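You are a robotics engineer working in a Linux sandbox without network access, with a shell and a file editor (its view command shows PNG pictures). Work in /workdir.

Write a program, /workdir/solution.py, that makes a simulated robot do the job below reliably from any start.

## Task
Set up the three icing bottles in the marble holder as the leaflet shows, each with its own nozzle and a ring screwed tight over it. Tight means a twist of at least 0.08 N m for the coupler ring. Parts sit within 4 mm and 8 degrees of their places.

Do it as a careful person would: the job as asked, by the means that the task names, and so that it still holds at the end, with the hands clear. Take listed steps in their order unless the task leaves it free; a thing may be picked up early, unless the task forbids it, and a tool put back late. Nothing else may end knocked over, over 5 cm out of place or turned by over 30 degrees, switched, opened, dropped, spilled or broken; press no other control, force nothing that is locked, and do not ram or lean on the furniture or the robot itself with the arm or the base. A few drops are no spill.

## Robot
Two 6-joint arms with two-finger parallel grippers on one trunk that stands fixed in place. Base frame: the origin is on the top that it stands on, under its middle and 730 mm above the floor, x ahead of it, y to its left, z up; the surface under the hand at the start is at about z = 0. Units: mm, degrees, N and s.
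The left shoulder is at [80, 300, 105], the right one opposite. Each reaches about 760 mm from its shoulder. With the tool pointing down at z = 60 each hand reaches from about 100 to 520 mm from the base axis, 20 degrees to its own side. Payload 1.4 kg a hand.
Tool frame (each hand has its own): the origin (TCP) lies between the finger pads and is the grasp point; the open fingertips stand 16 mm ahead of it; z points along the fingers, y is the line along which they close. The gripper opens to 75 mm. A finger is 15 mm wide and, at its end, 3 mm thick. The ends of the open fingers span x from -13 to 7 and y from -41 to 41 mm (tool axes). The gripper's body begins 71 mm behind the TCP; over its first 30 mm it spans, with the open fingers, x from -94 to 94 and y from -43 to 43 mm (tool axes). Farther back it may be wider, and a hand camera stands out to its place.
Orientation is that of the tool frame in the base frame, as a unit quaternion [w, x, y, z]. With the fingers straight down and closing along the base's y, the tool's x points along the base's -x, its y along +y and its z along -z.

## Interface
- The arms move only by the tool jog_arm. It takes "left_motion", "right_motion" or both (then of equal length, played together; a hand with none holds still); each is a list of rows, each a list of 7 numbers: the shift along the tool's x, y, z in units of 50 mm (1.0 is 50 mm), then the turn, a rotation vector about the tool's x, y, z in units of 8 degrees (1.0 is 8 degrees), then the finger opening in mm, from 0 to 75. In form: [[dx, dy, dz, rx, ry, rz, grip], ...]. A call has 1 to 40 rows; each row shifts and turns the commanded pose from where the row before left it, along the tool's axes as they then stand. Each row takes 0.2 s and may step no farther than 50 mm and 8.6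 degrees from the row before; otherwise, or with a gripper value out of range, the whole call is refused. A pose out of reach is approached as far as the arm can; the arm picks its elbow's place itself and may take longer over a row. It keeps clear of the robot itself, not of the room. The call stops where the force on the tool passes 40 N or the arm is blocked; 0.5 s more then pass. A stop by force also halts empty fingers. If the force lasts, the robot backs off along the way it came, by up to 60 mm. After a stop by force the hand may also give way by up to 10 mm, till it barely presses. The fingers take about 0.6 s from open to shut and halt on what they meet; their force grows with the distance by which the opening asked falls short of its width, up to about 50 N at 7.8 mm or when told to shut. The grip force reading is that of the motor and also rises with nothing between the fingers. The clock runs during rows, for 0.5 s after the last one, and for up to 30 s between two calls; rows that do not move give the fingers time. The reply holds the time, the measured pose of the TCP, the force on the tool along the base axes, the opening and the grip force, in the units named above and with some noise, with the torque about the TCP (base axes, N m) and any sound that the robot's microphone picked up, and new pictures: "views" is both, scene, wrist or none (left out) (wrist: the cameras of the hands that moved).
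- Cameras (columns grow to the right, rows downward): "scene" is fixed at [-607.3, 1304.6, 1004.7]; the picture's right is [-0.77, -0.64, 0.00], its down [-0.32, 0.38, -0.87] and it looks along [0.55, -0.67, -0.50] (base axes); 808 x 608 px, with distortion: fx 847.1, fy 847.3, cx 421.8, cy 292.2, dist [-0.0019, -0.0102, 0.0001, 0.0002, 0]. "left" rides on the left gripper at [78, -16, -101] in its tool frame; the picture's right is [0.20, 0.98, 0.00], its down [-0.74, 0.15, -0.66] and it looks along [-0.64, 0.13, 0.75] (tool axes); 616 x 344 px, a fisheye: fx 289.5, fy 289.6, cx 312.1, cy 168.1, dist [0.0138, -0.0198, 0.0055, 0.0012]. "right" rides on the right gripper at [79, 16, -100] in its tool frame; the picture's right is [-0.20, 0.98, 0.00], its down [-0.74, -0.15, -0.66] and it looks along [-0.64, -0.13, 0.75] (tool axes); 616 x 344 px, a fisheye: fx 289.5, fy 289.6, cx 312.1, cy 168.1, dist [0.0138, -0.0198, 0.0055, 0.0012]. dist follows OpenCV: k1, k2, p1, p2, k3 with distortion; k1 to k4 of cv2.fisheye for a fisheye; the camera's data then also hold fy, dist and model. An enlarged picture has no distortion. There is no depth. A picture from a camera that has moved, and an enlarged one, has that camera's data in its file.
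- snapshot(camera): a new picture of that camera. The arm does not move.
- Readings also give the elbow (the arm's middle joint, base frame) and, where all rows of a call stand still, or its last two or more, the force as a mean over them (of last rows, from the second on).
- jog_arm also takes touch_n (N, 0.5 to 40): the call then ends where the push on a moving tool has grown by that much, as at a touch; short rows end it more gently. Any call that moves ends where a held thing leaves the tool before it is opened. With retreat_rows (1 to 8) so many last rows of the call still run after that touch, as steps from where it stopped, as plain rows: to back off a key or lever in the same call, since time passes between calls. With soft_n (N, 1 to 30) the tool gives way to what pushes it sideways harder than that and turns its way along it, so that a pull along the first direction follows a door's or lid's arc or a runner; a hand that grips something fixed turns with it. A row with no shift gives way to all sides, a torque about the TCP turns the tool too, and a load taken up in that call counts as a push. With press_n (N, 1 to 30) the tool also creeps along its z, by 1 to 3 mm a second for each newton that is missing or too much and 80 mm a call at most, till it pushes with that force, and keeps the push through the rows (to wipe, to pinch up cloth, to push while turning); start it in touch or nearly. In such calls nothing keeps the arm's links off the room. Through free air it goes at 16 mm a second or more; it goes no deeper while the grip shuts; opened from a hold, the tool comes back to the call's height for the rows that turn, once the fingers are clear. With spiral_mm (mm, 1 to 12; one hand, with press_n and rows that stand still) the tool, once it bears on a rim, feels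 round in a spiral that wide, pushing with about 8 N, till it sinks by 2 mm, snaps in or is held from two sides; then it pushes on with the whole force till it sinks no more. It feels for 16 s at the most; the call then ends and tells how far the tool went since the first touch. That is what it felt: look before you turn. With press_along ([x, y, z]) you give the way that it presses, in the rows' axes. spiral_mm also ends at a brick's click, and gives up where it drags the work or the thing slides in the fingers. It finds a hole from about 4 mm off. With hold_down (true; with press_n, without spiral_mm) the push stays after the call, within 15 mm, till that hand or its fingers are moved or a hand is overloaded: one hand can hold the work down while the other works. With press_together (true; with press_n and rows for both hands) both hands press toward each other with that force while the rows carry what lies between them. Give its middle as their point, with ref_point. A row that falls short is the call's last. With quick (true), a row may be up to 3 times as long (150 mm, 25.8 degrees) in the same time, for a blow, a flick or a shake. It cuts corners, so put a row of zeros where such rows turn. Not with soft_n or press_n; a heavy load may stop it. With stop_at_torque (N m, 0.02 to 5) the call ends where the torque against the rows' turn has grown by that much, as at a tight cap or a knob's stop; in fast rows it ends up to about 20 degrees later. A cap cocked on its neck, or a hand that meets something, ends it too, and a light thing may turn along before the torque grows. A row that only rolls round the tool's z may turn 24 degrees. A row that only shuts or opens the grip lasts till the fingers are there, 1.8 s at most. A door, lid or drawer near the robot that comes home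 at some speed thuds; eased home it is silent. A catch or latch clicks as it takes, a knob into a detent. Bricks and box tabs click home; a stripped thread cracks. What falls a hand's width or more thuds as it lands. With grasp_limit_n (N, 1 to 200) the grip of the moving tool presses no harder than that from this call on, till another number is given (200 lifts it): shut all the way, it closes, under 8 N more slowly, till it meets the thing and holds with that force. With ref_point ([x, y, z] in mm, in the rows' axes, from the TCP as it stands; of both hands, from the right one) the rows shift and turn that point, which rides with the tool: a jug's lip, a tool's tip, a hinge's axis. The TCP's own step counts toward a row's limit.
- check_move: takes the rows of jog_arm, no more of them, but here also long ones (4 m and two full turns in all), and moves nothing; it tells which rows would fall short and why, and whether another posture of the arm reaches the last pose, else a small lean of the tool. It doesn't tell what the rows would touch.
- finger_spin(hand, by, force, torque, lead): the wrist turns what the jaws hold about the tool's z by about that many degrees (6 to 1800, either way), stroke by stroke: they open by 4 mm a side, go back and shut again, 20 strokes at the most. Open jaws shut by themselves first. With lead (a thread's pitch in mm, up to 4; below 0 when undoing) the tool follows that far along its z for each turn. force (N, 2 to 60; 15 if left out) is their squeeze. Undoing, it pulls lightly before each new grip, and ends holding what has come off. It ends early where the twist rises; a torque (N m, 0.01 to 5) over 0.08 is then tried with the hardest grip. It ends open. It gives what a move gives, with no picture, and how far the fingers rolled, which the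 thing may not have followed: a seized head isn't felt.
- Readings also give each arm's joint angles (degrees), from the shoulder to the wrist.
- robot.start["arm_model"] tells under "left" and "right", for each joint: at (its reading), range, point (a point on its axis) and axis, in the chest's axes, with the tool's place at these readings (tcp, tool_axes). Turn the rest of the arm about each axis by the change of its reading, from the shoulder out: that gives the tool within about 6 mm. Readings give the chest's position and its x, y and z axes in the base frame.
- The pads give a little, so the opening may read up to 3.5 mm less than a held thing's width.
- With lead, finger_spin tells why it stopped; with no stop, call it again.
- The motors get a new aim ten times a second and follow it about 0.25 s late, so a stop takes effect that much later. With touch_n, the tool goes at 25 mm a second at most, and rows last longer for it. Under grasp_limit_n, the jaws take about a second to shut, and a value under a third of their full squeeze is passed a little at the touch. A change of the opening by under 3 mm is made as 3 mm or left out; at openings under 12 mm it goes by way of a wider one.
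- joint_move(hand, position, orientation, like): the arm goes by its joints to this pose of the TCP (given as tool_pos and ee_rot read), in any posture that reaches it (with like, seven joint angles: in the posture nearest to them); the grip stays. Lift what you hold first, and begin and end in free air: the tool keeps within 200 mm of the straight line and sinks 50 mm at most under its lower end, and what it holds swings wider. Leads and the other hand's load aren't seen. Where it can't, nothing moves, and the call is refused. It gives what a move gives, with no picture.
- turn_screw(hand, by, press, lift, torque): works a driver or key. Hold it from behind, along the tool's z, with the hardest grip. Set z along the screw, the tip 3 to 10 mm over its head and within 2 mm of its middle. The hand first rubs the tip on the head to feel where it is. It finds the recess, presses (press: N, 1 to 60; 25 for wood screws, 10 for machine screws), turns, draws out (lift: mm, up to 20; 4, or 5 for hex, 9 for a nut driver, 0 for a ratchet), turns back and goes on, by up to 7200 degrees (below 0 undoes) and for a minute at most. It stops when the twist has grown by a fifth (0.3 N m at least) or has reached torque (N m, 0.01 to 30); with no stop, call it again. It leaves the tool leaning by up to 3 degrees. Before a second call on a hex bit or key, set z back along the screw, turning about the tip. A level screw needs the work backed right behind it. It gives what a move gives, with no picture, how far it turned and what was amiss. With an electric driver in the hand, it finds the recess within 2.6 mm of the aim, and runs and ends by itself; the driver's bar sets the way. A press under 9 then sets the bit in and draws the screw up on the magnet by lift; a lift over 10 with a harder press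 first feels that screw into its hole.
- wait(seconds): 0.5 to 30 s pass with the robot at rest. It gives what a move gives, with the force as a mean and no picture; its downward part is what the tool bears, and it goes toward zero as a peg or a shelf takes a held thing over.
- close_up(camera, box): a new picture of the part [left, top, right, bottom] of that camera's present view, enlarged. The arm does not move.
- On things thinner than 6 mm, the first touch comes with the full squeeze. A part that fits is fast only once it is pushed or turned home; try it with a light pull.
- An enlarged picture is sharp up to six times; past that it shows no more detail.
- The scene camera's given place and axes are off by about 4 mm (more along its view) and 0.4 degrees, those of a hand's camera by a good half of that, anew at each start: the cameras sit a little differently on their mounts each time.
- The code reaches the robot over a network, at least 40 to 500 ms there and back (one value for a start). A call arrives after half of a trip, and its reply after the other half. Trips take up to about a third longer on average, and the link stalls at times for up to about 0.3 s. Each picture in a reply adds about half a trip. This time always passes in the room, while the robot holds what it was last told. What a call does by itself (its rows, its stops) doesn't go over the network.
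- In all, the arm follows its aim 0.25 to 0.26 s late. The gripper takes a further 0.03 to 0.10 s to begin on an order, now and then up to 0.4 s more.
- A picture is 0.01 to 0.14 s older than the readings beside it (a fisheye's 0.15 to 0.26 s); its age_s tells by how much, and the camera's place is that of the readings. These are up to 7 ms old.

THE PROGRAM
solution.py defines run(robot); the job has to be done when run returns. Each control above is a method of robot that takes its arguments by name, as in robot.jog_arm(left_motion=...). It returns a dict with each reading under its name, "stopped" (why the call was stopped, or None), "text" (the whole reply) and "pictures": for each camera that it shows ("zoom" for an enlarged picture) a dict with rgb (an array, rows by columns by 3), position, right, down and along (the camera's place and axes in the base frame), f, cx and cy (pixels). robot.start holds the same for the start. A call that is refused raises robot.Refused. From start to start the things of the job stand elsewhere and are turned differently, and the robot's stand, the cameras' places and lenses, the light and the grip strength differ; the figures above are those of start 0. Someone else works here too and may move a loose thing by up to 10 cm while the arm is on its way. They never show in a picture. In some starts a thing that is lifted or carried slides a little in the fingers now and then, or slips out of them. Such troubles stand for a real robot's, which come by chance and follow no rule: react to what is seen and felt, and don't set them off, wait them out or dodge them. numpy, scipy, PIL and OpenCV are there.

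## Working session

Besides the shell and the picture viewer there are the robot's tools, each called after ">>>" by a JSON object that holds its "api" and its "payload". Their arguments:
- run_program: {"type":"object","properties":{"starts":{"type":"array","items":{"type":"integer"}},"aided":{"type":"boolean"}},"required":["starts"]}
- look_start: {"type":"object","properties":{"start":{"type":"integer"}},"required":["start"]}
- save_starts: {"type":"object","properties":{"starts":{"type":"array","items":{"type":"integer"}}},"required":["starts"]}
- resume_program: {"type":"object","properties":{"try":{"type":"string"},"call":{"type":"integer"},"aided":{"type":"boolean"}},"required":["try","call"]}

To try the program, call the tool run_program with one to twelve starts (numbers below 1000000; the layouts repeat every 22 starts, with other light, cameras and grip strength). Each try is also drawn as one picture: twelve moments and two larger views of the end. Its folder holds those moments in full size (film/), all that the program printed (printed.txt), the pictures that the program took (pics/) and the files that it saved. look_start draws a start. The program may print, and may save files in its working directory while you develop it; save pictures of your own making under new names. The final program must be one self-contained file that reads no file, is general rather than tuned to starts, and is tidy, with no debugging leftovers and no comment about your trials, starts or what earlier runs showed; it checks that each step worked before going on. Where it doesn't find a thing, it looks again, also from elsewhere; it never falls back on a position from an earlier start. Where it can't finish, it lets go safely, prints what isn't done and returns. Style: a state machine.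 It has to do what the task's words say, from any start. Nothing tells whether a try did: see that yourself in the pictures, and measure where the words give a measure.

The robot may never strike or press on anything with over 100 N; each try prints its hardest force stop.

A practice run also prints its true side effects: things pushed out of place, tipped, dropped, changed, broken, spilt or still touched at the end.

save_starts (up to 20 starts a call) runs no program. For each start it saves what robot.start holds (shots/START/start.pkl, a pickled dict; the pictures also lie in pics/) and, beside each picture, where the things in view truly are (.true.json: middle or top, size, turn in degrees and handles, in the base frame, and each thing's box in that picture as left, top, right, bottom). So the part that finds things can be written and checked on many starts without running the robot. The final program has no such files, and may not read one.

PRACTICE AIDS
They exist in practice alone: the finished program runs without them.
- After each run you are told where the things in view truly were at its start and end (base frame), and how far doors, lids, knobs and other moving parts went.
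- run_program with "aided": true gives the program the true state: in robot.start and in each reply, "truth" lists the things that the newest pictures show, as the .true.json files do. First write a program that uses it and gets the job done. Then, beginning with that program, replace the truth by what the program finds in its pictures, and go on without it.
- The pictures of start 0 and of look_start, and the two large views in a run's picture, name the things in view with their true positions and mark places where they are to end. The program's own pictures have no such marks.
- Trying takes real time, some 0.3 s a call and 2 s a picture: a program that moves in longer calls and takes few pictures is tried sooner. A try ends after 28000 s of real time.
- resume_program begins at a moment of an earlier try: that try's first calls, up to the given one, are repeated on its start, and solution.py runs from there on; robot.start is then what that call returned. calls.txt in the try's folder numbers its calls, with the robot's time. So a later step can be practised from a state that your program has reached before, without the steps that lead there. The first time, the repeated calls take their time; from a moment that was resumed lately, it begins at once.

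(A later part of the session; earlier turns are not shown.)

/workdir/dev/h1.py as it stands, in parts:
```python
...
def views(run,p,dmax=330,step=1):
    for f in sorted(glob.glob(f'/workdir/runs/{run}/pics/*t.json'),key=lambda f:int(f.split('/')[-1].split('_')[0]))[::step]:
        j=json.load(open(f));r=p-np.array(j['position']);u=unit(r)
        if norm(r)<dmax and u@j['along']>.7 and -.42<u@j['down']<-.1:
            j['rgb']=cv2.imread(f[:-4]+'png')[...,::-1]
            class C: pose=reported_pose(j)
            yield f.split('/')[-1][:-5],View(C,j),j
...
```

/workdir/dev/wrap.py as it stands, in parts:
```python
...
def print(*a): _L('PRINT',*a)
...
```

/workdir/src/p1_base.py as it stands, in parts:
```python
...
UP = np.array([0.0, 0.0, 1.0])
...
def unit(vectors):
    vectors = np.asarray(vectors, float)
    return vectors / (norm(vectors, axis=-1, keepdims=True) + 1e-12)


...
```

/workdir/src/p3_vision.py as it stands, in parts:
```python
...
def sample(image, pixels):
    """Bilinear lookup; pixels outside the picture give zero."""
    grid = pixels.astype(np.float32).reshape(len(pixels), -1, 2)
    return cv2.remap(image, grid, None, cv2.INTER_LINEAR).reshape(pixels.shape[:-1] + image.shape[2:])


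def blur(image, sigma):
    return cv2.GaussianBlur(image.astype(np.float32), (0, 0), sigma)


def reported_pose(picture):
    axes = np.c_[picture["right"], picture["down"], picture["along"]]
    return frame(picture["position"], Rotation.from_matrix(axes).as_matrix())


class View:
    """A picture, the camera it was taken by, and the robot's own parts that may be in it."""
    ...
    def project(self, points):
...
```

View /workdir/out/a.png

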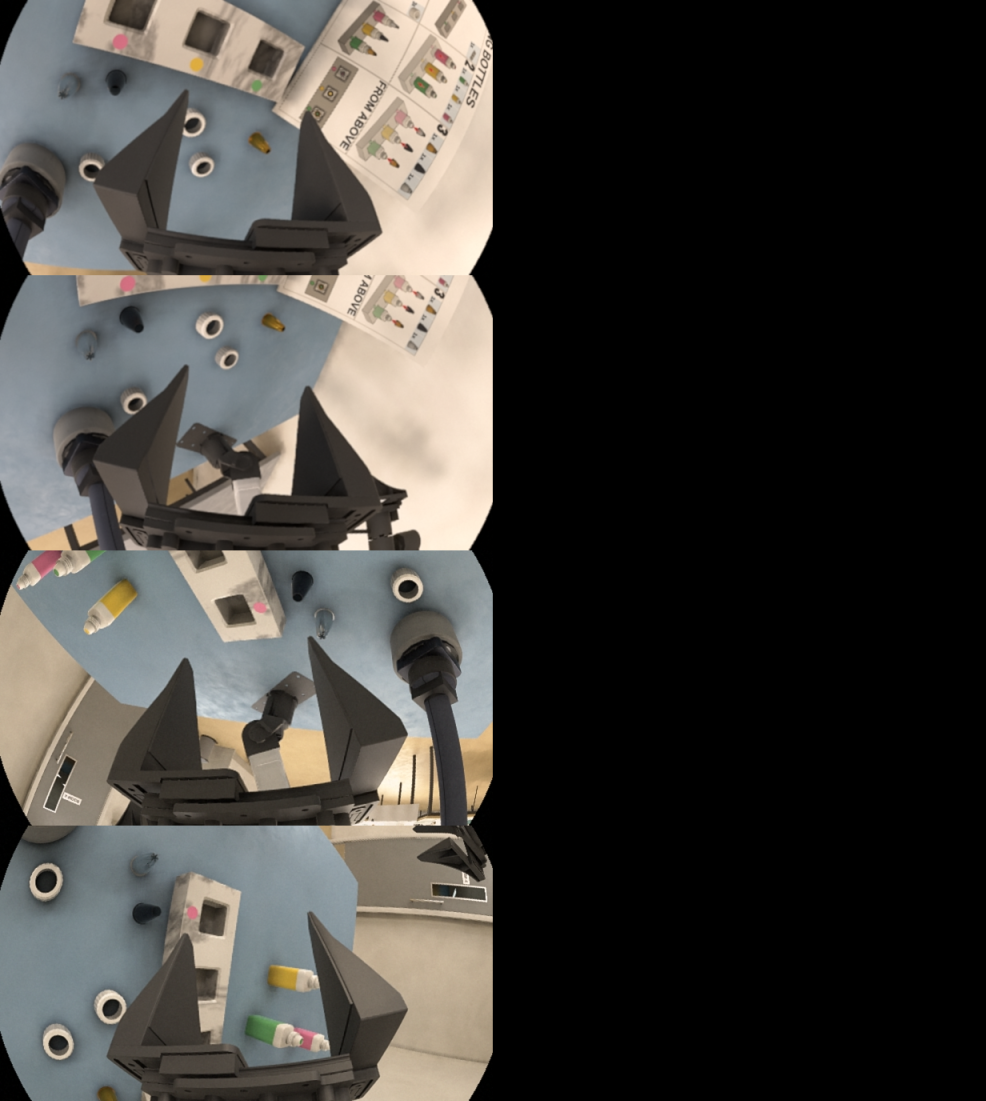

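```bash
cd /workdir/dev && export OMP_NUM_THREADS=1 && cat > h2.py <<'EOF'
from load import *
def feats(rgb):
    red, green, blue = np.moveaxis(np.log(blur(rgb,.7)[::3,::3] + 8), -1, 0)
    return red - blue, green - (red + blue) / 2, (red + green + blue) / 3
rows=[]
for run in sorted(glob.glob('/workdir/runs/03[125]_*')+glob.glob('/workdir/runs/04[23]_*')):
    for cam in ('left','right','scene','zoom'):
        fs=sorted(glob.glob(run+f'/pics/*_{cam}.png'));E=[]
        for f in fs[::max(1,len(fs)//14)]:
            w,l,g=feats(cv2.imread(f)[...,::-1])
            plain=(g>3.9)&(np.abs(l)<.18)
            w0=np.quantile(np.where(plain,w,9),.02)
            b=plain&(w<w0+.15);o=plain&(w<-.15)
            E.append((np.median(w[b]),np.median(l[b]),np.median(g[b]),b.mean(),np.median(w[o]) if o.mean()>.02 else np.nan))
        if E: rows.append((run[-3:],cam,np.array(E)))
pickle.dump(rows,open('/tmp/h2.pkl','wb'))
for cam in ('left','right','scene','zoom'):
    R=[r for r in rows if r[1]==cam];M=np.array([np.median(r[2],0) for r in R]);A=np.vstack([r[2] for r in R]);D=np.vstack([r[2]-np.median(r[2],0) for r in R])
    q=(0,.01,.1,.5,.9,.99,1)
    print(cam,len(R),'warm',np.quantile(M[:,0],q),'leafy',np.quantile(M[:,1],(0,.5,1)),'light',np.quantile(A[:,2],q),'share',np.quantile(A[:,3],q[:4]))
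    print('    within',np.quantile(D[:,0],q),np.quantile(D[:,1],(0,1)),'new-old',np.nanquantile(A[:,0]-A[:,4],q),'old none',np.isnan(A[:,4]).mean())
print([(r[0],r[1],np.median(r[2][:,0]).round(2)) for r in sorted(rows,key=lambda r:np.median(r[2][:,0])) if not -.7<np.median(r[2][:,0])<-.2])
EOF
time python h2.py | sed 's/np.float[0-9]*//g'
```

```text
left 56 warm [-0.45 -0.42 -0.36 -0.26 -0.15 -0.09 -0.05] leafy [0.01 0.04 0.07] light [4.12 4.58 4.71 4.87 5.02 5.21 5.36] share [0.03 0.06 0.18 0.35]
    within [-0.03 -0.02 -0.01  0.    0.01  0.31  0.34] [-0.01  0.01] new-old [-0.03 -0.01 -0.    0.    0.01  0.03  0.28] old none 0.06911928651059086
right 56 warm [-0.4  -0.4  -0.35 -0.26 -0.16 -0.12 -0.11] leafy [0.   0.04 0.06] light [4.5  4.58 4.69 4.84 5.03 5.17 5.24] share [0.03 0.06 0.19 0.32]
    within [-0.05 -0.03 -0.01  0.    0.01  0.28  0.34] [-0.01  0.01] new-old [-0.06 -0.03 -0.    0.    0.    0.03  0.05] old none 0.056074766355140186
scene 56 warm [-0.42 -0.41 -0.34 -0.26 -0.19 -0.16 -0.15] leafy [0.01 0.04 0.07] light [4.58 4.63 4.72 4.9  5.   5.05 5.06] share [0.17 0.19 0.31 0.43]
    within [-0.   -0.   -0.    0.    0.    0.    0.01] [-0.  0.] new-old [-0.   -0.   -0.    0.    0.    0.    0.01] old none 0.0
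zoom 54 warm [-0.41 -0.39 -0.34 -0.25 -0.18 -0.16 -0.14] leafy [0.01 0.04 0.07] light [4.56 4.59 4.78 5.   5.15 5.22 5.26] share [0.19 0.23 0.33 0.55]
    within [-0.02 -0.02 -0.01  0.    0.01  0.01  0.02] [-0.01  0.01] new-old [-0.   -0.   -0.    0.    0.    0.01  0.02] old none 0.0
[('134', 'zoom', (-0.2)), ('108', 'left', (-0.2)), ('125', 'zoom', (-0.2)), ('105', 'scene', (-0.2)), ('105', 'zoom', (-0.2)), ('113', 'right', (-0.2)), ('157', 'scene', (-0.2)), ('140', 'right', (-0.2)), ('156', 'zoom', (-0.19)), ('114', 'right', (-0.19)), ('103', 'left', (-0.19)), ('119', 'zoom', (-0.19)), ('119', 'scene', (-0.19)), ('104', 'right', (-0.19)), ('155', 'scene', (-0.18)), ('152', 'scene', (-0.18)), ('157', 'zoom', (-0.18)), ('148', 'right', (-0.18)), ('108', 'right', (-0.18)), ('145', 'scene', (-0.18)), ('114', 'scene', (-0.18)), ('152', 'zoom', (-0.18)), ('131', 'scene', (-0.18)), ('114', 'zoom', (-0.18)), ('155', 'zoom', (-0.17)), ('155', 'left', (-0.17)), ('138', 'left', (-0.17)), ('131', 'zoom', (-0.17)), ('126', 'left', (-0.16)), ('152', 'right', (-0.16)), ('125', 'right', (-0.16)), ('119', 'left', (-0.15)), ('152', 'left', (-0.15)), ('112', 'right', (-0.15)), ('104', 'scene', (-0.15)), ('129', 'left', (-0.15)), ('104', 'zoom', (-0.14)), ('131', 'right', (-0.13)), ('104', 'left', (-0.13)), ('129', 'right', (-0.12)), ('156', 'right', (-0.12)), ('157', 'right', (-0.11)), ('140', 'left', (-0.11)), ('157', 'left', (-0.11)), ('114', 'left', (-0.05))]
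real	0m40.217s
user	0m35.768s
sys	0m2.551s
```

```bash
cd /workdir/dev && export OMP_NUM_THREADS=1 && sed -n 34,82p ../src/p5_belief.py && cat > h3.py <<'EOF'
from h1 import *
run,p,a,b,step=sys.argv[1],np.array(eval(sys.argv[2]),float),int(sys.argv[3]),int(sys.argv[4]),int(sys.argv[5])
size=int(sys.argv[6]) if len(sys.argv)>6 else 150;cols=1500//size
tiles=[];k=0
for f in sorted(glob.glob(f'/workdir/runs/{run}/pics/*t.json'),key=lambda f:int(f.split('/')[-1].split('_')[0])):
    n=f.split('/')[-1][:-5]
    if not a<=int(n.split('_')[0])<=b: continue
    j=json.load(open(f));r=p-np.array(j['position']);u=unit(r)
    if not(norm(r)<330 and u@j['along']>.6 and -.48<u@j['down']<.25): continue
    k+=1
    if k%step: continue
    j['rgb']=cv2.imread(f[:-4]+'png')[...,::-1]
    class C: pose=reported_pose(j)
    v=View(C,j);x=unit(np.cross(u,UP));y=np.cross(u,x);t=np.linspace(-55,55,size)
    im=sample(np.ascontiguousarray(j['rgb']),v.project(p+t[None,:,None]*x+t[:,None,None]*y)).copy()
    cv2.putText(im,n.split('_')[0]+n.split('_')[1][0],(2,12),0,.45,(255,255,0),1);tiles.append(im)
print(len(tiles));tiles=tiles[:cols*(900//size)]
while len(tiles)%cols: tiles.append(0*tiles[0])
cv2.imwrite('/workdir/out/a.png',np.vstack([np.hstack(tiles[i:i+cols]) for i in range(0,len(tiles),cols)])[...,::-1])
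EOF
python h3.py 043_start151 446,34,125 420 1250 2
```

```text
        self.value = value
        self.belief.spread[self.slot] *= keep
        self.belief.spread[:, self.slot] *= keep
        self.belief.spread[self.slot, self.slot] += spread


class Body(Unknown):
    """A pose in the base frame, or in the frame of what carries it: an arm or another body."""

    def __init__(self, belief, value, spread, carrier=None):
        super().__init__(belief, value, spread)
        self.carrier = carrier

    @property
    def pose(self):
        return self.carrier.pose @ self.value if self.carrier else self.value

    def levers(self, point):
        """How a frame that rides on this body at the point moves with each number of the belief."""
        rows = self.carrier.levers(point) if self.carrier else np.zeros((6, len(self.belief.spread)))
        axes = self.carrier.pose[:3, :3] if self.carrier else np.eye(3)
        swing = np.cross(axes.T, point - self.pose[:3, 3]).T
        rows[:, self.slot] = np.block([[axes, swing], [np.zeros((3, 3)), axes]])
        return rows


class Thing(Body):
    def __init__(self, belief, name, shape):
        super().__init__(belief, frame(), doubt(1, 1))
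        self.name, self.kind, self.shape = name, name.split()[-1], shape
        self.trust = MISSING
        self.last_known = None  # its pose when it was last trusted
        self.vain_looks = 0     # looks for it since then
        self.fallen = False     # whether it may lie any way up
        self.pocket = None      # the colour of the pocket that it is set up in

    @property
    def found(self):
        return self.trust > MISSING

    @property
    def middle(self):
        return apply(self.pose, self.shape.middle)

    def put(self, value, spread, carrier=None, trust=KNOWN):
        self.reset(value, spread)
        self.carrier, self.trust = carrier, trust


54
```

View /workdir/out/a.png

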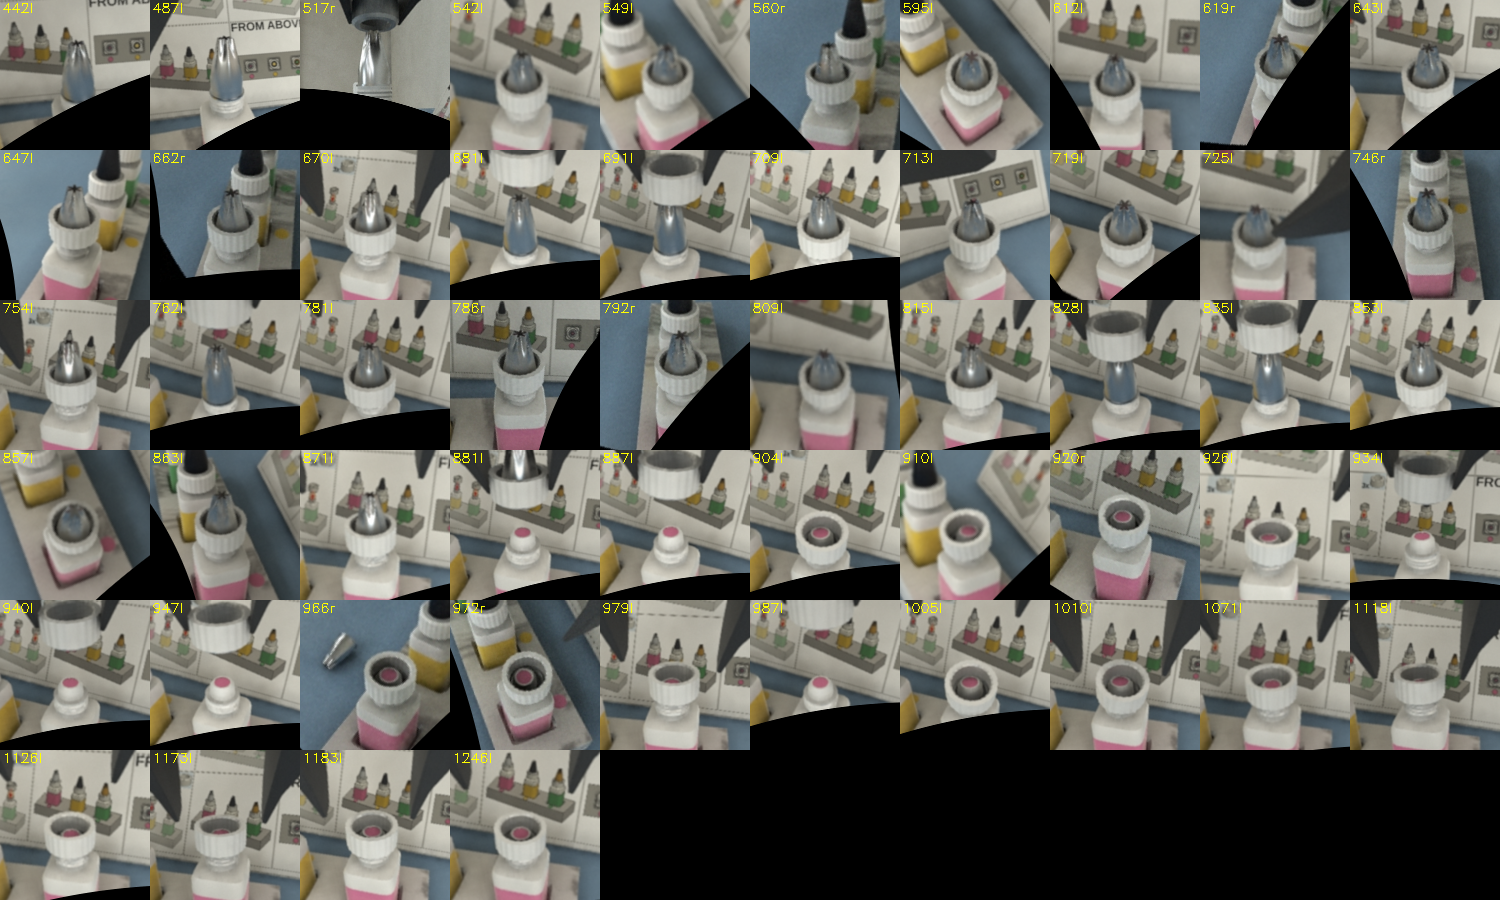

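```bash
cd /workdir; wc -l src/*; cat build.sh; cat src/p3_vision.py
```

```text
    98 src/p1_base.py
   242 src/p2_shapes.py
   291 src/p3_vision.py
    99 src/p4_kinematics.py
    82 src/p5_belief.py
   159 src/p6_arm.py
   335 src/p7_planning.py
   341 src/p8_world.py
   507 src/p9_job.py
  2154 total
#!/bin/sh
cd /workdir
if [ "$1" = final ]; then cat src/p*.py > solution.py; else cat src/p*.py dev/wrap.py > solution.py; fi
python -m py_compile solution.py
# -------------------------------------------------------------------------------- vision

MAP_CELL = 3.0
MAP_XY = np.stack(np.meshgrid(np.arange(-200, 930, MAP_CELL), np.arange(-870, 870, MAP_CELL),
                              indexing="ij"), -1)


def sample(image, pixels):
    """Bilinear lookup; pixels outside the picture give zero."""
    grid = pixels.astype(np.float32).reshape(len(pixels), -1, 2)
    return cv2.remap(image, grid, None, cv2.INTER_LINEAR).reshape(pixels.shape[:-1] + image.shape[2:])


def blur(image, sigma):
    return cv2.GaussianBlur(image.astype(np.float32), (0, 0), sigma)


def reported_pose(picture):
    axes = np.c_[picture["right"], picture["down"], picture["along"]]
    return frame(picture["position"], Rotation.from_matrix(axes).as_matrix())


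class View:
    """A picture, the camera it was taken by, and the robot's own parts that may be in it."""

    def __init__(self, camera, picture, lens=np.eye(4), scale=1.0):
        self.camera, self.lens = camera, lens
        self.locate(camera.pose)
        self.focal = np.array([picture["f"], picture.get("fy", picture["f"])]) * scale
        self.centre = (np.array([picture["cx"], picture["cy"]]) + .5) * scale - .5
        self.fisheye = picture.get("model") == "fisheye"
        self.distortion = picture.get("dist", np.zeros(4))
        self.rgb = blur(cv2.resize(np.asarray(picture["rgb"]), None, fx=scale, fy=scale,
                                   interpolation=cv2.INTER_AREA), 0.7)
        self.size = np.array(self.rgb.shape[1::-1])
        self.log = np.log(self.rgb + 20)
        self.slopes, self.masks = {}, {}

    def locate(self, camera_pose, shapes=(), balls=np.zeros((0, 4))):
        self.pose = camera_pose @ self.lens
        self.eye, self.shapes, self.balls = self.pose[:3, 3], list(shapes), balls

    def project(self, points):
        local = (points - self.eye) @ self.pose[:3, :3]
        radius, k = np.hypot(local[..., 0], local[..., 1]) + 1e-9, self.distortion
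        if self.fisheye:
            t = np.minimum(np.arctan2(radius, local[..., 2]), 1.5)
            t = t * (1 + t**2 * (k[0] + t**2 * (k[1] + t**2 * (k[2] + t**2 * k[3]))))
        else:
            t = np.minimum(radius / np.maximum(local[..., 2], 1e-6), 4)
            square = np.minimum(t**2, 1)
            t = t * (1 + square * (k[0] + square * k[1]))
        return self.centre + self.focal * local[..., :2] * (t / radius)[..., None]

    def pixel_size(self, point):
        return norm(point - self.eye) / self.focal[0]

    def resolves(self, shape, point):
        return shape.radius > 14 * self.pixel_size(point)

    def within(self, pixels, border=4):
        inside = ((pixels >= border) & (pixels < self.size - border)).all(-1)
        return inside & (not self.fisheye or norm(pixels - self.centre, axis=-1) < .5 * self.size[0])

    def sees(self, points, others):
        """Which points are in the picture and hidden by neither the robot nor the other things."""
        clear = self.within(self.project(points))
        for shape, pose in self.shapes + others:
            clear &= ~shape.hides(pose, self.eye, points, 1.0)
        rays, to_balls = unit(points - self.eye), self.balls[:, :3] - self.eye
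        along = np.clip(rays @ to_balls.T, 0, norm(points - self.eye, axis=1)[:, None])
        gap = norm(rays[:, None] * along[..., None] - to_balls, axis=-1)
        return clear & (gap > self.balls[:, 3]).all(1)

    def edge_strength(self, pixels, normals, contrast, sigma):
        """How well the picture shows an edge of the given direction and contrast at the pixels."""
        if sigma not in self.slopes:
            smooth = blur(self.log, sigma) if sigma else self.log
            self.slopes[sigma] = [cv2.Sobel(smooth, cv2.CV_32F, *way) * (1 + sigma / 2) / 8
                                  for way in ((1, 0), (0, 1))]
        right, down = (sample(slope, pixels) for slope in self.slopes[sigma])
        nx, ny = normals.astype(np.float32).T[..., None, None]
        across, along = right * nx + down * ny, down * nx - right * ny
        expected = -np.einsum("nsc,nc->ns", across, contrast.astype(np.float32))
        total, sideways = (np.einsum("nsc,nsc->ns", v, v) for v in (across, along))
        unexpected = np.where(contrast.any(1), .25, 1.5)[:, None] * np.sqrt(total)
        return np.maximum(expected, unexpected) * (total / (total + 2 * sideways + 1e-9))**2

    def mask(self, paint):
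        """Where the picture shows a paint, or the table.  Hues are taken against the table's."""
        if not self.masks:
            red, green, blue = np.moveaxis(np.log(self.rgb + 8), -1, 0)
            warm, leafy, light = red - blue, green - (red + blue) / 2, (red + green + blue) / 3
            bluish = (warm < -.15) & (light > 3.9) & (np.abs(leafy) < .18)
            if bluish.mean() > .02:
                warm, leafy, light = (c - np.median(c[bluish]) for c in (warm, leafy, light))
            else:
                warm, light = warm + .4, light - np.median(light)
            grey = (warm > .2) & (warm < .8) & (np.abs(leafy + .04) < .13)
            self.masks = {
                "table": (np.abs(warm) < .2) & (np.abs(leafy) < .07) & (light > -.7),
                "pink": (leafy < -.19) & (warm > .4),
                "yellow": (warm > .9) & (leafy > .05) & (red > green - .1),
                "gold": (warm > .65) & (leafy > .02) & (red > green - .1),
                "green": (leafy > .16) & (green > red + .12),
                "black": light < -.8,
                "white": grey & (light > -.25),
                "marble": grey,
                "silver": (light > -.9) & ((warm < .75) | (leafy < 0)),
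                "detail": np.clip(norm(blur(self.log, .7) - blur(self.log, 2.2), axis=-1) * 40 - .6, 0, 1)}
            self.masks["paper"] = ~self.masks["table"]
        return self.masks[paint].astype(np.float32)

    def plan(self, image, z):
        """The image laid out on the table's map, as if all it shows were at this height."""
        points = np.dstack([MAP_XY, np.full(MAP_XY.shape[:2], float(z))])
        pixels = self.project(points)
        return sample(image, pixels) * (self.within(pixels) & (unit(self.eye - points)[..., 2] > .2))

    def uncovered(self, others):
        """An image that is 0 on the robot and on the other things, and 1 elsewhere."""
        image = np.ones(self.rgb.shape[:2], np.float32)
        ball = unit(corners(*[(-1, -.4, .4, 1)] * 3))
        bodies = [row[:3] + row[3] * ball for row in self.balls if norm(row[:3] - self.eye) > row[3]]
        bodies += [apply(pose, solid.points + 4 * unit(solid.points - solid.points.mean(0)))
                   for shape, pose in self.shapes + others for solid in shape.solids]
        for points in bodies:
            if (unit(points - self.eye) @ self.pose[:3, 2]).mean() > .25:
                cv2.fillConvexPoly(image, cv2.convexHull(self.project(points).astype(np.int32)), 0)
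        return image


@dataclass
class Sighting:
    pose: np.ndarray
    match: float = 0.0      # share of the outline in view that lies on edges of the picture
    shown: float = 0.0      # share of the outline that is in view
    information: np.ndarray = None
    paint: float = 0.0      # share of the thing that shows its colour
    surprise: float = 0.0   # by how many standard deviations it is off the expected pose


class Outline:
    """A shape's visible outline at a pose, in a view."""

    def __init__(self, view, shape, pose, others, most=400):
        edges = shape.outline(pose, view.eye)
        clear = view.sees(apply(pose, edges[:, 0]), others)
        edges = edges[clear][::clear.sum() // most + 1]
        self.shown, self.count = clear.sum() / max(len(clear), 1), len(edges)
        points = apply(pose, edges[:, 0])
        # White stands out from the table; against the room behind it may as well look dark.
        pale = (edges[:, 5] == CONTRAST["white"]).all(1) & (unit(points - view.eye)[:, 2] > -.3)
        self.contrast = edges[:, 5] * ~pale[:, None]
        self.pixels = view.project(points)
        shift = np.stack([view.project(points + .01 * axis) - self.pixels for axis in np.eye(3)], -1) * 100
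        along, outward = (np.einsum("npk,nk->np", shift, edges[:, k] @ pose[:3, :3].T) for k in (1, 2))
        self.weight = np.minimum(norm(along, axis=1) * view.pixel_size(pose[:3, 3]), 1)
        self.normals = unit(along[:, ::-1] * (1, -1))
        self.normals *= np.where((self.normals * outward).sum(1) < 0, -1, 1)[:, None]
        # How each pixel moves with a small step of the pose.
        self.motion = np.concatenate([shift, np.cross((points - pose[:3, 3])[:, None], shift)], -1)

    def across(self, distances):
        return self.pixels[:, None] + self.normals[:, None] * distances[..., None]

    def match(self, strength):
        return self.weight @ np.tanh(strength / .02) / self.weight.sum()


def rough_poses(view, shape, guess, spread, others, keep):
    """Slides the outline over the picture, for a number of poses drawn around the guess."""
    outline = Outline(view, shape, guess, others, 90)
    if outline.count < 8:
        return []
    slide = outline.motion.mean(0)
    scatter = slide @ spread @ slide.T + np.eye(2)
    gain = spread @ slide.T @ inv(scatter)
    reach = min(2.5 * np.sqrt(np.linalg.eigvalsh(scatter)[-1]), 120)
    step = max(2, int(np.ceil(reach / 18)))
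    ticks = np.arange(-(reach // step), reach // step + 1) * step
    shifts = np.stack(np.meshgrid(ticks, ticks), -1).reshape(-1, 2)
    unlikely = ((shifts @ inv(scatter)) * shifts).sum(1)
    shifts, unlikely = shifts[unlikely < 8], unlikely[unlikely < 8]
    draws = np.random.default_rng(0).multivariate_normal(np.zeros(6), spread, 40)
    draws = np.vstack([np.zeros(6), draws - draws @ slide.T @ gain.T])
    change = np.einsum("np,npk,dk->dn", outline.normals, outline.motion, draws)
    tried, found = [], []
    for draw, moved in zip(draws, change):
        if any(np.std(moved - other) < .55 * step for other in tried):
            continue
        tried.append(moved)
        variant = Outline(view, shape, nudged(guess, draw), others, 90)
        if variant.count >= 8:
            strength = view.edge_strength(variant.pixels[:, None] + shifts, variant.normals,
                                          variant.contrast, .6 * step)
            score = variant.match(strength / 2) - .008 * unlikely
            found.append((score.max(), nudged(guess, draw + gain @ shifts[score.argmax()])))
    return [pose for _, pose in sorted(found, key=lambda item: -item[0])[:keep]]


def refine(view, shape, pose, guess, spread, others):
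    """Pulls the outline onto the picture's edges, with the guess as a prior."""
    prior, window = inv(spread), np.arange(-2.5, 2.6, .5)
    for reach in (5, 4, 3, 2, 2, 1.5, 1.5):
        outline = Outline(view, shape, pose, others)
        if outline.count < 8:
            return Sighting(guess)
        steps = np.arange(-2 * reach, 2 * reach + .1, .5)
        strength = view.edge_strength(outline.across(steps), outline.normals, outline.contrast, 0)
        best = (strength * np.exp(-.5 * (steps / reach)**2)).argmax(1)
        miss = steps[best]
        for _ in range(2):
            colours = sample(view.rgb, outline.across(miss[:, None] + window))
            jump = (colours[:, 8] - colours[:, 2])[:, None]
            slope = np.maximum((np.diff(colours, axis=1) * jump).sum(-1), 0)**2 + 1e-9
            miss = miss + slope @ (window[1:] - .25) / slope.sum(1)
        weight = outline.weight * np.tanh(strength[np.arange(len(best)), best] / .02)**2
        weight = 2 * weight / (1 + (miss / (.35 * reach))**2)
        rows = np.einsum("np,npk->nk", outline.normals, outline.motion)
        # Blur can move all edges outward or inward alike; that says nothing of the pose.
        weighted = rows.T * weight - np.outer(rows.T @ weight, weight) / (weight.sum() + 8)
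        information = weighted @ rows
        pull = weighted @ miss - prior @ offset(pose, guess)
        pose = nudged(pose, np.linalg.solve(information + prior, pull))
    on_edge = strength[np.arange(len(best)), best] * (np.abs(miss) < 1.3)
    return Sighting(pose, outline.match(on_edge), outline.shown, information)


def measure(view, shape, guess, spread, others=(), keep=3):
    """The pose near the guess at which the shape's outline fits the view best."""
    others = list(others)
    fits = [refine(view, shape, pose, guess, spread, others)
            for pose in rough_poses(view, shape, guess, spread, others, keep)]
    return max(fits, key=lambda fit: fit.match, default=Sighting(guess))


def paint_share(view, shape, pose, others):
    """How much of the shape's main solid shows its paint."""
    main, *rest = shape.solids
    points = .8 * shape.edges[shape.owner == 0, 0][::3] + .2 * main.points.mean(0)
    for solid in rest:
        points = points[~solid.hides(apply(inv(pose), view.eye), points, 0)]
    points = apply(pose, points)[view.sees(apply(pose, points), others)]
    return sample(view.mask(main.paint), view.project(points)).mean() if len(points) > 8 else 1.0


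def table_share(view, shape, pose, clear):
    """How much of a band around the shape shows the table, where the view is clear."""
    pixels, size = view.project(apply(pose, shape.points)), view.pixel_size(pose[:3, 3])
    sides = ConvexHull(pixels, qhull_options="QJ").equations
    ticks = np.linspace(pixels.min(0) - 18 / size, pixels.max(0) + 18 / size, 30)
    grid = np.stack(np.meshgrid(*ticks.T), -1)
    gap = (grid @ sides[:, :2].T + sides[:, 2]).max(-1) * size
    band = ((gap > 5) & (gap < 18)) * (1.03 - sample(1 - clear, grid))
    return (sample(view.mask("table"), grid) * band).sum() / (band.sum() + 1e-6)


def peaks(plan, size, floor, most):
    """Places on the map where a patch of about this size stands out, the strongest first."""
    sigma = size / MAP_CELL / 3
    relief = blur(plan, sigma) - blur(plan, 2.5 * sigma)
    window = np.ones((2 * int(2 * sigma) + 1,) * 2, np.uint8)
    top = (relief == cv2.dilate(relief, window)) & (relief > floor)
    return MAP_XY[top][np.argsort(-relief[top])[:most]]


def spot_poses(view, shape, slack):
    """Poses on the table at which the shape's coloured spots fall on such spots of the view."""
    model = np.array([complex(*point[:2]) for _, point in shape.spots])
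    seen = [peaks(view.plan(view.mask(paint), point[2]), 18, .08, 14) @ (1, 1j)
            for paint, point in shape.spots]
    found = {}
    for i, j in itertools.combinations(range(len(model)), 2):
        for a, b in itertools.product(seen[i], seen[j]):
            spin = (b - a) / (model[j] - model[i])
            if abs(abs(spin) - 1) * abs(model[j] - model[i]) > slack:
                continue
            expected = a + spin * (model - model[i])
            nearest = np.array([min(places, key=lambda p: abs(p - at), default=np.inf)
                                for places, at in zip(seen, expected)])
            hit = np.abs(nearest - expected) < slack
            ours, theirs = model[hit], nearest[hit]
            angle = np.angle(np.vdot(ours - ours.mean(), theirs - theirs.mean()))
            origins = theirs - ours * np.exp(1j * angle)
            if 2 * hit.sum() >= len(model):
                pose = frame((origins.mean().real, origins.mean().imag, 0), turn(2, angle))
                found[tuple(theirs)] = (origins.std() / slack - hit.sum(), pose)
    return [pose for _, pose in sorted(found.values(), key=lambda item: item[0])[:4]]
```

```bash
cd /workdir; cat src/p1_base.py src/p2_shapes.py
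```

```text
"""Sets up three icing bottles in the marble holder, each with its nozzle and a tight ring.

The job is a state machine (class Job).  It rests on four layers:
  shapes    the parts and the gripper as convex solids, for seeing and for keeping clear
  vision    finds things by colour and measures them by fitting their outlines
  planning  inverse kinematics, clearance, paths, grasps and screwing strokes
  arms      motion with friction compensation, calibrated against the holder
Lengths are in mm and angles in radians, unless a name says degrees.  A pose is a 4 x 4
matrix in the base frame; a part's origin is the middle of its underside.
"""
import itertools
from collections import Counter, deque
from contextlib import suppress
from dataclasses import dataclass, replace

import cv2
import numpy as np
from numpy.linalg import inv, norm
from scipy.spatial import ConvexHull, cKDTree
from scipy.spatial.transform import Rotation

# What the leaflet shows: each bottle stands by the dot of its colour and has its own nozzle.
NOZZLE_FOR = {"pink": "silver", "yellow": "black", "green": "gold"}
POCKET_X = {"pink": -90.0, "yellow": 0.0, "green": 90.0}
POCKET_Y, POCKET_FLOOR, HOLDER_TOP = 4.0, 10.0, 38.0
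NECK_HEIGHT = 88.0                                  # where a bottle's square body ends
SEAT_HEIGHT = {"bottle": 0.0, "nozzle": 102.0, "ring": 96.5}    # over the pocket's floor
THREAD_DEPTH, THREAD_TURNS = 6.5, 2                 # from where a ring is set on to where it is home

DEG = np.pi / 180
UP = np.array([0.0, 0.0, 1.0])


# ------------------------------------------------------------------------------ geometry

def turn(axis, angle):
    """Rotation matrices about the x, y or z axis (0, 1, 2)."""
    angle = np.asarray(angle, float)
    i, j = (axis + 1) % 3, (axis + 2) % 3
    rot = np.zeros(angle.shape + (3, 3))
    rot[..., axis, axis] = 1
    rot[..., i, i] = rot[..., j, j] = np.cos(angle)
    rot[..., j, i], rot[..., i, j] = np.sin(angle), -np.sin(angle)
    return rot


def frame(place=(0, 0, 0), rot=np.eye(3)):
    place = np.asarray(place, float)
    pose = np.zeros(np.broadcast_shapes(place.shape[:-1], rot.shape[:-2]) + (4, 4))
    pose[..., :3, :3], pose[..., :3, 3], pose[..., 3, 3] = rot, place, 1
    return pose


def turned(axis, angle):
    return frame(rot=turn(axis, angle))


def apply(pose, points):
    return np.asarray(points, float) @ pose[:3, :3].T + pose[:3, 3]


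def nudged(pose, step):
    """The pose shifted by step[:3] and turned about its origin by step[3:]."""
    return frame(pose[:3, 3] + step[:3], Rotation.from_rotvec(step[3:]).as_matrix() @ pose[:3, :3])


def offset(pose, other):
    """The step that takes the other pose to this one."""
    spin = Rotation.from_matrix(pose[:3, :3] @ other[:3, :3].T).as_rotvec()
    return np.r_[pose[:3, 3] - other[:3, 3], spin]


def unit(vectors):
    vectors = np.asarray(vectors, float)
    return vectors / (norm(vectors, axis=-1, keepdims=True) + 1e-12)


def heading(pose):
    return np.arctan2(pose[1, 0] - pose[0, 1], pose[0, 0] + pose[1, 1])


def lean(pose):
    return np.arccos(np.clip(pose[2, 2], -1, 1))


def centred(pose, point, place):
    """The pose shifted so that its point stands over the place, and raised by that place's height."""
    return frame(place - apply(pose, point) * (1, 1, 0)) @ pose


def doubt(mm, degrees, lever=np.zeros(3)):
    """Covariance of a pose that shifts, and turns about a point that lies a lever behind it."""
    root = np.eye(6)
    root[:3, 3:] = np.cross(np.eye(3), lever).T
    root = root * np.r_[np.ones(3) * mm, np.ones(3) * degrees * DEG]
    return root @ root.T


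# -------------------------------------------------------------------------------- shapes

# How each paint stands out from its surroundings, as a direction in log RGB.
CONTRAST = {name: unit(way) for name, way in {
    "pink": (1, -.7, -.3), "yellow": (.6, .3, -1), "green": (-.4, 1, -.7), "gold": (.4, .1, -1),
    "black": (-1, -1, -1), "white": (1, .6, .3), "marble": (1, .1, -.7), "silver": (0, 0, 0),
    "paper": (1, .6, .3),
}.items()}
NOZZLE_PROFILE = ((12.1, 1.2), (11.8, 12), (9, 27), (5.7, 42))      # radii and heights


def circle(radius, z, middle=(0, 0), count=24):
    angle = np.arange(count) * 2 * np.pi / count
    return np.c_[middle[0] + radius * np.cos(angle), middle[1] + radius * np.sin(angle),
                 np.full(count, float(z))]


def lathe(*profile):
    return np.vstack([circle(radius, z) for radius, z in profile])


def rounded_square(half, radius, z):
    arc = circle(radius, z, (half - radius, half - radius), 16)[:5]
    return np.vstack([arc @ turn(2, k * np.pi / 2).T for k in range(4)])


def corners(xs, ys, zs):
    return np.array(list(itertools.product(xs, ys, zs)), float)


def edge_samples(start, end, outward, face, other_face, paint, spacing):
    """Points along an edge, each with its direction, outward side, two faces and contrast.

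    The edge shows where just one of its faces is turned to the eye; a printed line has a
    zero vector for its second face."""
    count = max(1, round(norm(end - start) / spacing))
    return [(start + (end - start) * (k + .5) / count, unit(end - start), outward, face,
             other_face, CONTRAST[paint]) for k in range(count)]


def printed_circle(radius, z, paint, middle=(0, 0), face=UP):
    loop = circle(radius, z, middle)
    return [sample for a, b in zip(loop, np.roll(loop, -1, axis=0)) for sample in
            edge_samples(a, b, np.cross(b - a, UP), face, np.zeros(3), paint, 3)]


class Solid:
    """A convex body of one paint."""

    def __init__(self, points, paint):
        self.hull, self.paint = ConvexHull(points), paint
        self.points = self.hull.points[self.hull.vertices]
        self.planes = np.unique(self.hull.equations.round(5), axis=0)

    def edges(self, spacing):
        normals, samples = self.hull.equations[:, :3], []
        for face, (simplex, others) in enumerate(zip(self.hull.simplices, self.hull.neighbors)):
            for k, other in enumerate(others):
                a, b = normals[face], normals[other]
                if other > face and a @ b < .99999:
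                    start, end = self.hull.points[np.delete(simplex, k)]
                    samples += edge_samples(start, end, a + b, a, b, self.paint, spacing)
        return samples

    def hides(self, eye, points, margin):
        """Which points lie in or behind the solid, grown by the margin, as seen from the eye."""
        at_eye = self.planes[:, :3] @ eye + self.planes[:, 3] - margin
        rate = (points - eye) @ self.planes[:, :3].T + 1e-9
        crossing = -at_eye / rate
        enters = np.where(rate < 0, crossing, 0).max(axis=1, initial=0)
        leaves = np.where(rate > 0, crossing, 1).min(axis=1, initial=1)
        return enters < leaves


@dataclass
class Block:
    """A box with rounded upright edges, for clearance; its pose is its middle."""
    pose: np.ndarray
    half: np.ndarray
    rounding: float = 0.0

    @staticmethod
    def upright(half_x, half_y, low, high, rounding=0.0, at=(0, 0)):
        return Block(frame((*at, (low + high) / 2)),
                     np.array([half_x, half_y, (high - low) / 2]), rounding)

    @staticmethod
    def post(radius, low, high, at=(0, 0)):
        return Block.upright(radius, radius, low, high, radius, at)

    def moved(self, pose):
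        return Block(pose @ self.pose, self.half, self.rounding)

    def distance(self, points):
        beyond = np.abs((points - self.pose[:3, 3]) @ self.pose[:3, :3]) - self.half
        flat = beyond[..., :2] + self.rounding
        side = norm(np.maximum(flat, 0), axis=-1) + np.minimum(flat.max(-1), 0) - self.rounding
        outside = np.hypot(np.maximum(side, 0), np.maximum(beyond[..., 2], 0))
        return outside + np.minimum(np.maximum(side, beyond[..., 2]), 0)


class Shape:
    """A rigid thing: its solids and edges to see it by, and blocks to keep clear of."""

    def __init__(self, solids, lines=(), spacing=2.0, blocks=(), spots=()):
        self.solids, self.blocks, self.spots = solids, blocks, spots
        groups = [solid.edges(spacing) for solid in solids]
        for owner, samples in lines:
            groups[owner] += samples
        self.edges = np.array([sample for group in groups for sample in group])
        self.owner = np.repeat(np.arange(len(groups)), [len(group) for group in groups])
        self.points = np.vstack([solid.points for solid in solids])
        self.middle = (self.points.min(0) + self.points.max(0)) / 2
        self.radius = norm(self.points - self.middle, axis=1).max()

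    def outline(self, pose, eye):
        """The edge samples that show from the eye, in the shape's frame."""
        eye = apply(inv(pose), eye)
        sight = unit(eye - self.edges[:, 0])
        facing = np.einsum("nfk,nk->nf", self.edges[:, 3:5], sight) > 0
        shown = np.flatnonzero(facing[:, 0] != facing[:, 1])
        for index, solid in enumerate(self.solids):
            hidden = solid.hides(eye, self.edges[shown, 0], 0.2) & (self.owner[shown] != index)
            shown = shown[~hidden]
        return self.edges[shown]

    def hides(self, pose, eye, points, margin):
        hidden = np.zeros(len(points), bool)
        aside = norm(np.cross(apply(pose, self.middle) - eye, unit(points - eye)), axis=1)
        near = aside < self.radius + margin
        if near.any():
            back = inv(pose)
            for solid in self.solids:
                hidden[near] |= solid.hides(apply(back, eye), apply(back, points[near]), margin)
        return hidden


class MirrorNozzle(Shape):
    """Lying down, it mirrors the table and hardly shows, but for the zone that mirrors the room."""

    def outline(self, pose, eye):
        edges = super().outline(pose, eye)
        if lean(pose) < 60 * DEG:
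            return edges
        radii, heights = np.transpose(NOZZLE_PROFILE)
        levels, around = np.linspace(heights[0], heights[-1], 19), circle(1, 0, count=120)
        radii = np.interp(levels, heights, radii)
        points = radii[:, None, None] * around + levels[:, None, None] * UP
        normals = unit(around - np.gradient(radii, levels)[:, None, None] * UP)
        sight = unit(apply(inv(pose), eye) - points)
        facing = (sight * normals).sum(-1)
        lit = (facing > 0) & ((2 * facing[..., None] * normals - sight) @ pose[2, :3] > 0)
        sideways = np.broadcast_to(np.cross(UP, around), points.shape)
        lengthways, ends = np.cross(normals, sideways), np.zeros(lit.shape)
        ends[0, ::3], ends[-1, ::6] = -1, 1
        groups = [edges[edges[:, 5].any(1)]]
        for way in (1, -1):
            for border, along, outward in ((~np.roll(lit, -way, 1), lengthways, sideways),
                                           (ends == way, sideways, lengthways)):
                samples = (points, along, way * outward, normals, normals, CONTRAST["white"])
                groups.append(np.stack(np.broadcast_arrays(*samples), 2)[lit & border])
        return np.vstack(groups)


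def bottle_shape(paint):
    level = rounded_square(21, 8, 67)
    return Shape(
        [Solid(np.vstack([rounded_square(20.3, 7.5, 0), rounded_square(21, 8, 2), level]), paint),
         Solid(np.vstack([level, rounded_square(21, 8, 81), circle(12.6, 88.3)]), "white"),
         Solid(lathe((12.6, 88.3), (13.5, 93), (13.5, 102)), "white"),
         Solid(lathe((9.6, 102), (9.5, 108), (8.1, 112)), "white")],
        [(3, printed_circle(6.1, 112.3, paint))], 3,
        [Block.upright(21, 21, 0, 86, 8), Block.post(13.5, 86, 102), Block.post(10, 102, 112)])


def nozzle_shape(paint):
    return (MirrorNozzle if paint == "silver" else Shape)(
        [Solid(lathe(*NOZZLE_PROFILE), paint), Solid(lathe((13.4, 0), (13.4, 1.2)), paint)],
        [(1, printed_circle(11, 0, "black", face=-UP))] * (paint != "black"),
        blocks=[Block.post(13, 0, 16), Block.post(11, 16, 29), Block.post(8, 29, 42)])


def ring_shape():
    return Shape([Solid(lathe((18.7, 0), (18.7, 16), (17, 18)), "white")],
                 [(0, printed_circle(12.5, 18, "black")),
                  (0, printed_circle(14.5, 0, "black", face=-UP))],
                 blocks=[Block.post(18.7, 0, 18)])


def holder_shape():
    lines, spots = [], []
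    for paint, x in POCKET_X.items():
        spots.append((paint, np.array([x, -34, HOLDER_TOP])))
        lines += printed_circle(8.05, HOLDER_TOP, paint, (x, -34))
        for k in range(4):
            side = frame((x, POCKET_Y, HOLDER_TOP), turn(2, k * np.pi / 2))
            out, chamfer = side[:3, 0], unit(UP - side[:3, 0])
            rim = apply(side, corners([24.75], [-17, 17], [0]))
            throat = apply(side, corners([21.75], [-17, 17], [-3]))
            lines += edge_samples(*rim, out, UP, chamfer, "black", 5)
            lines += edge_samples(*throat, out, chamfer, np.zeros(3), "black", 5)
    return Shape([Solid(corners((-140, 140), (-46, 46), (0, HOLDER_TOP)), "marble")],
                 [(0, lines)], 5, [Block.upright(140, 46, 0, HOLDER_TOP)], spots)


def leaflet_shape():
    """The board on its stand; the printed bottles are its spots.  All behind it is kept out of."""
    board = frame((0, -96.5, 2), turn(0, 58 * DEG))
    spots = [(paint, apply(board, (x, y, 0))) for paint, x, y in (
        ("pink", -40, 201), ("yellow", -2, 195), ("green", 33, 189),
        ("pink", -39, 72), ("yellow", -4, 65), ("green", 33, 60))]
    return Shape([Solid(apply(board, corners((-210, 210), (0, 303), (-2, 0))), "paper"),
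                  Solid(corners((-210, 210), (-94, 96.5), (0, 2)), "marble")], (), 10,
                 [Block(board @ frame((0, 150, -60)), np.array([214, 158, 64])),
                  Block.upright(900, 100, 0, 900, at=(0, 230))], spots)


def finger_shape(side):
    """One finger in the tool frame, with its pad at y = 0."""
    tip = corners((6.7, -5.6), (.3, 3), [16])
    waist = corners((7, -27.8), (.6, 7.7), [-11.7])
    root = np.vstack([[(7, 25.3, -53.9)], corners([7], (4, 25.2), [-62]),
                      corners([-94], (9, 20), (-55, -70))])
    return Shape([Solid(np.vstack(points) * (1, side, 1), "black")
                  for points in ((tip, waist), (waist, root))])


BOTTLES = {paint: bottle_shape(paint) for paint in NOZZLE_FOR}
NOZZLES = {paint: nozzle_shape(paint) for paint in NOZZLE_FOR.values()}
RING, HOLDER, LEAFLET = ring_shape(), holder_shape(), leaflet_shape()
# The ways a part can rest on the table; the first is upright.
RESTS = {"bottle": [frame(), frame(21 * UP, turn(1, 90 * DEG)),
                    frame(26.5 * UP, turn(1, 90 * DEG) @ turn(2, 45 * DEG))],
         "nozzle": [frame(), frame(14 * UP, turn(1, 102 * DEG))],
         "ring": [frame(), frame(18.5 * UP, turn(1, 90 * DEG)), frame(18 * UP, turn(1, 180 * DEG))]}
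FINGERS = {side: finger_shape(side) for side in (1, -1)}
OPEN_FINGERS = Shape([Solid(solid.points + (0, 37.5 * side, 0), "black")
                      for side, finger in FINGERS.items() for solid in finger.solids])
PALM = Shape([Solid(corners((-94, 8), (-70, 70), (-95, -61)), "black"),
              Solid(corners((-94, -50), (-45, 45), (-70, -47)), "black")], spacing=50)
```

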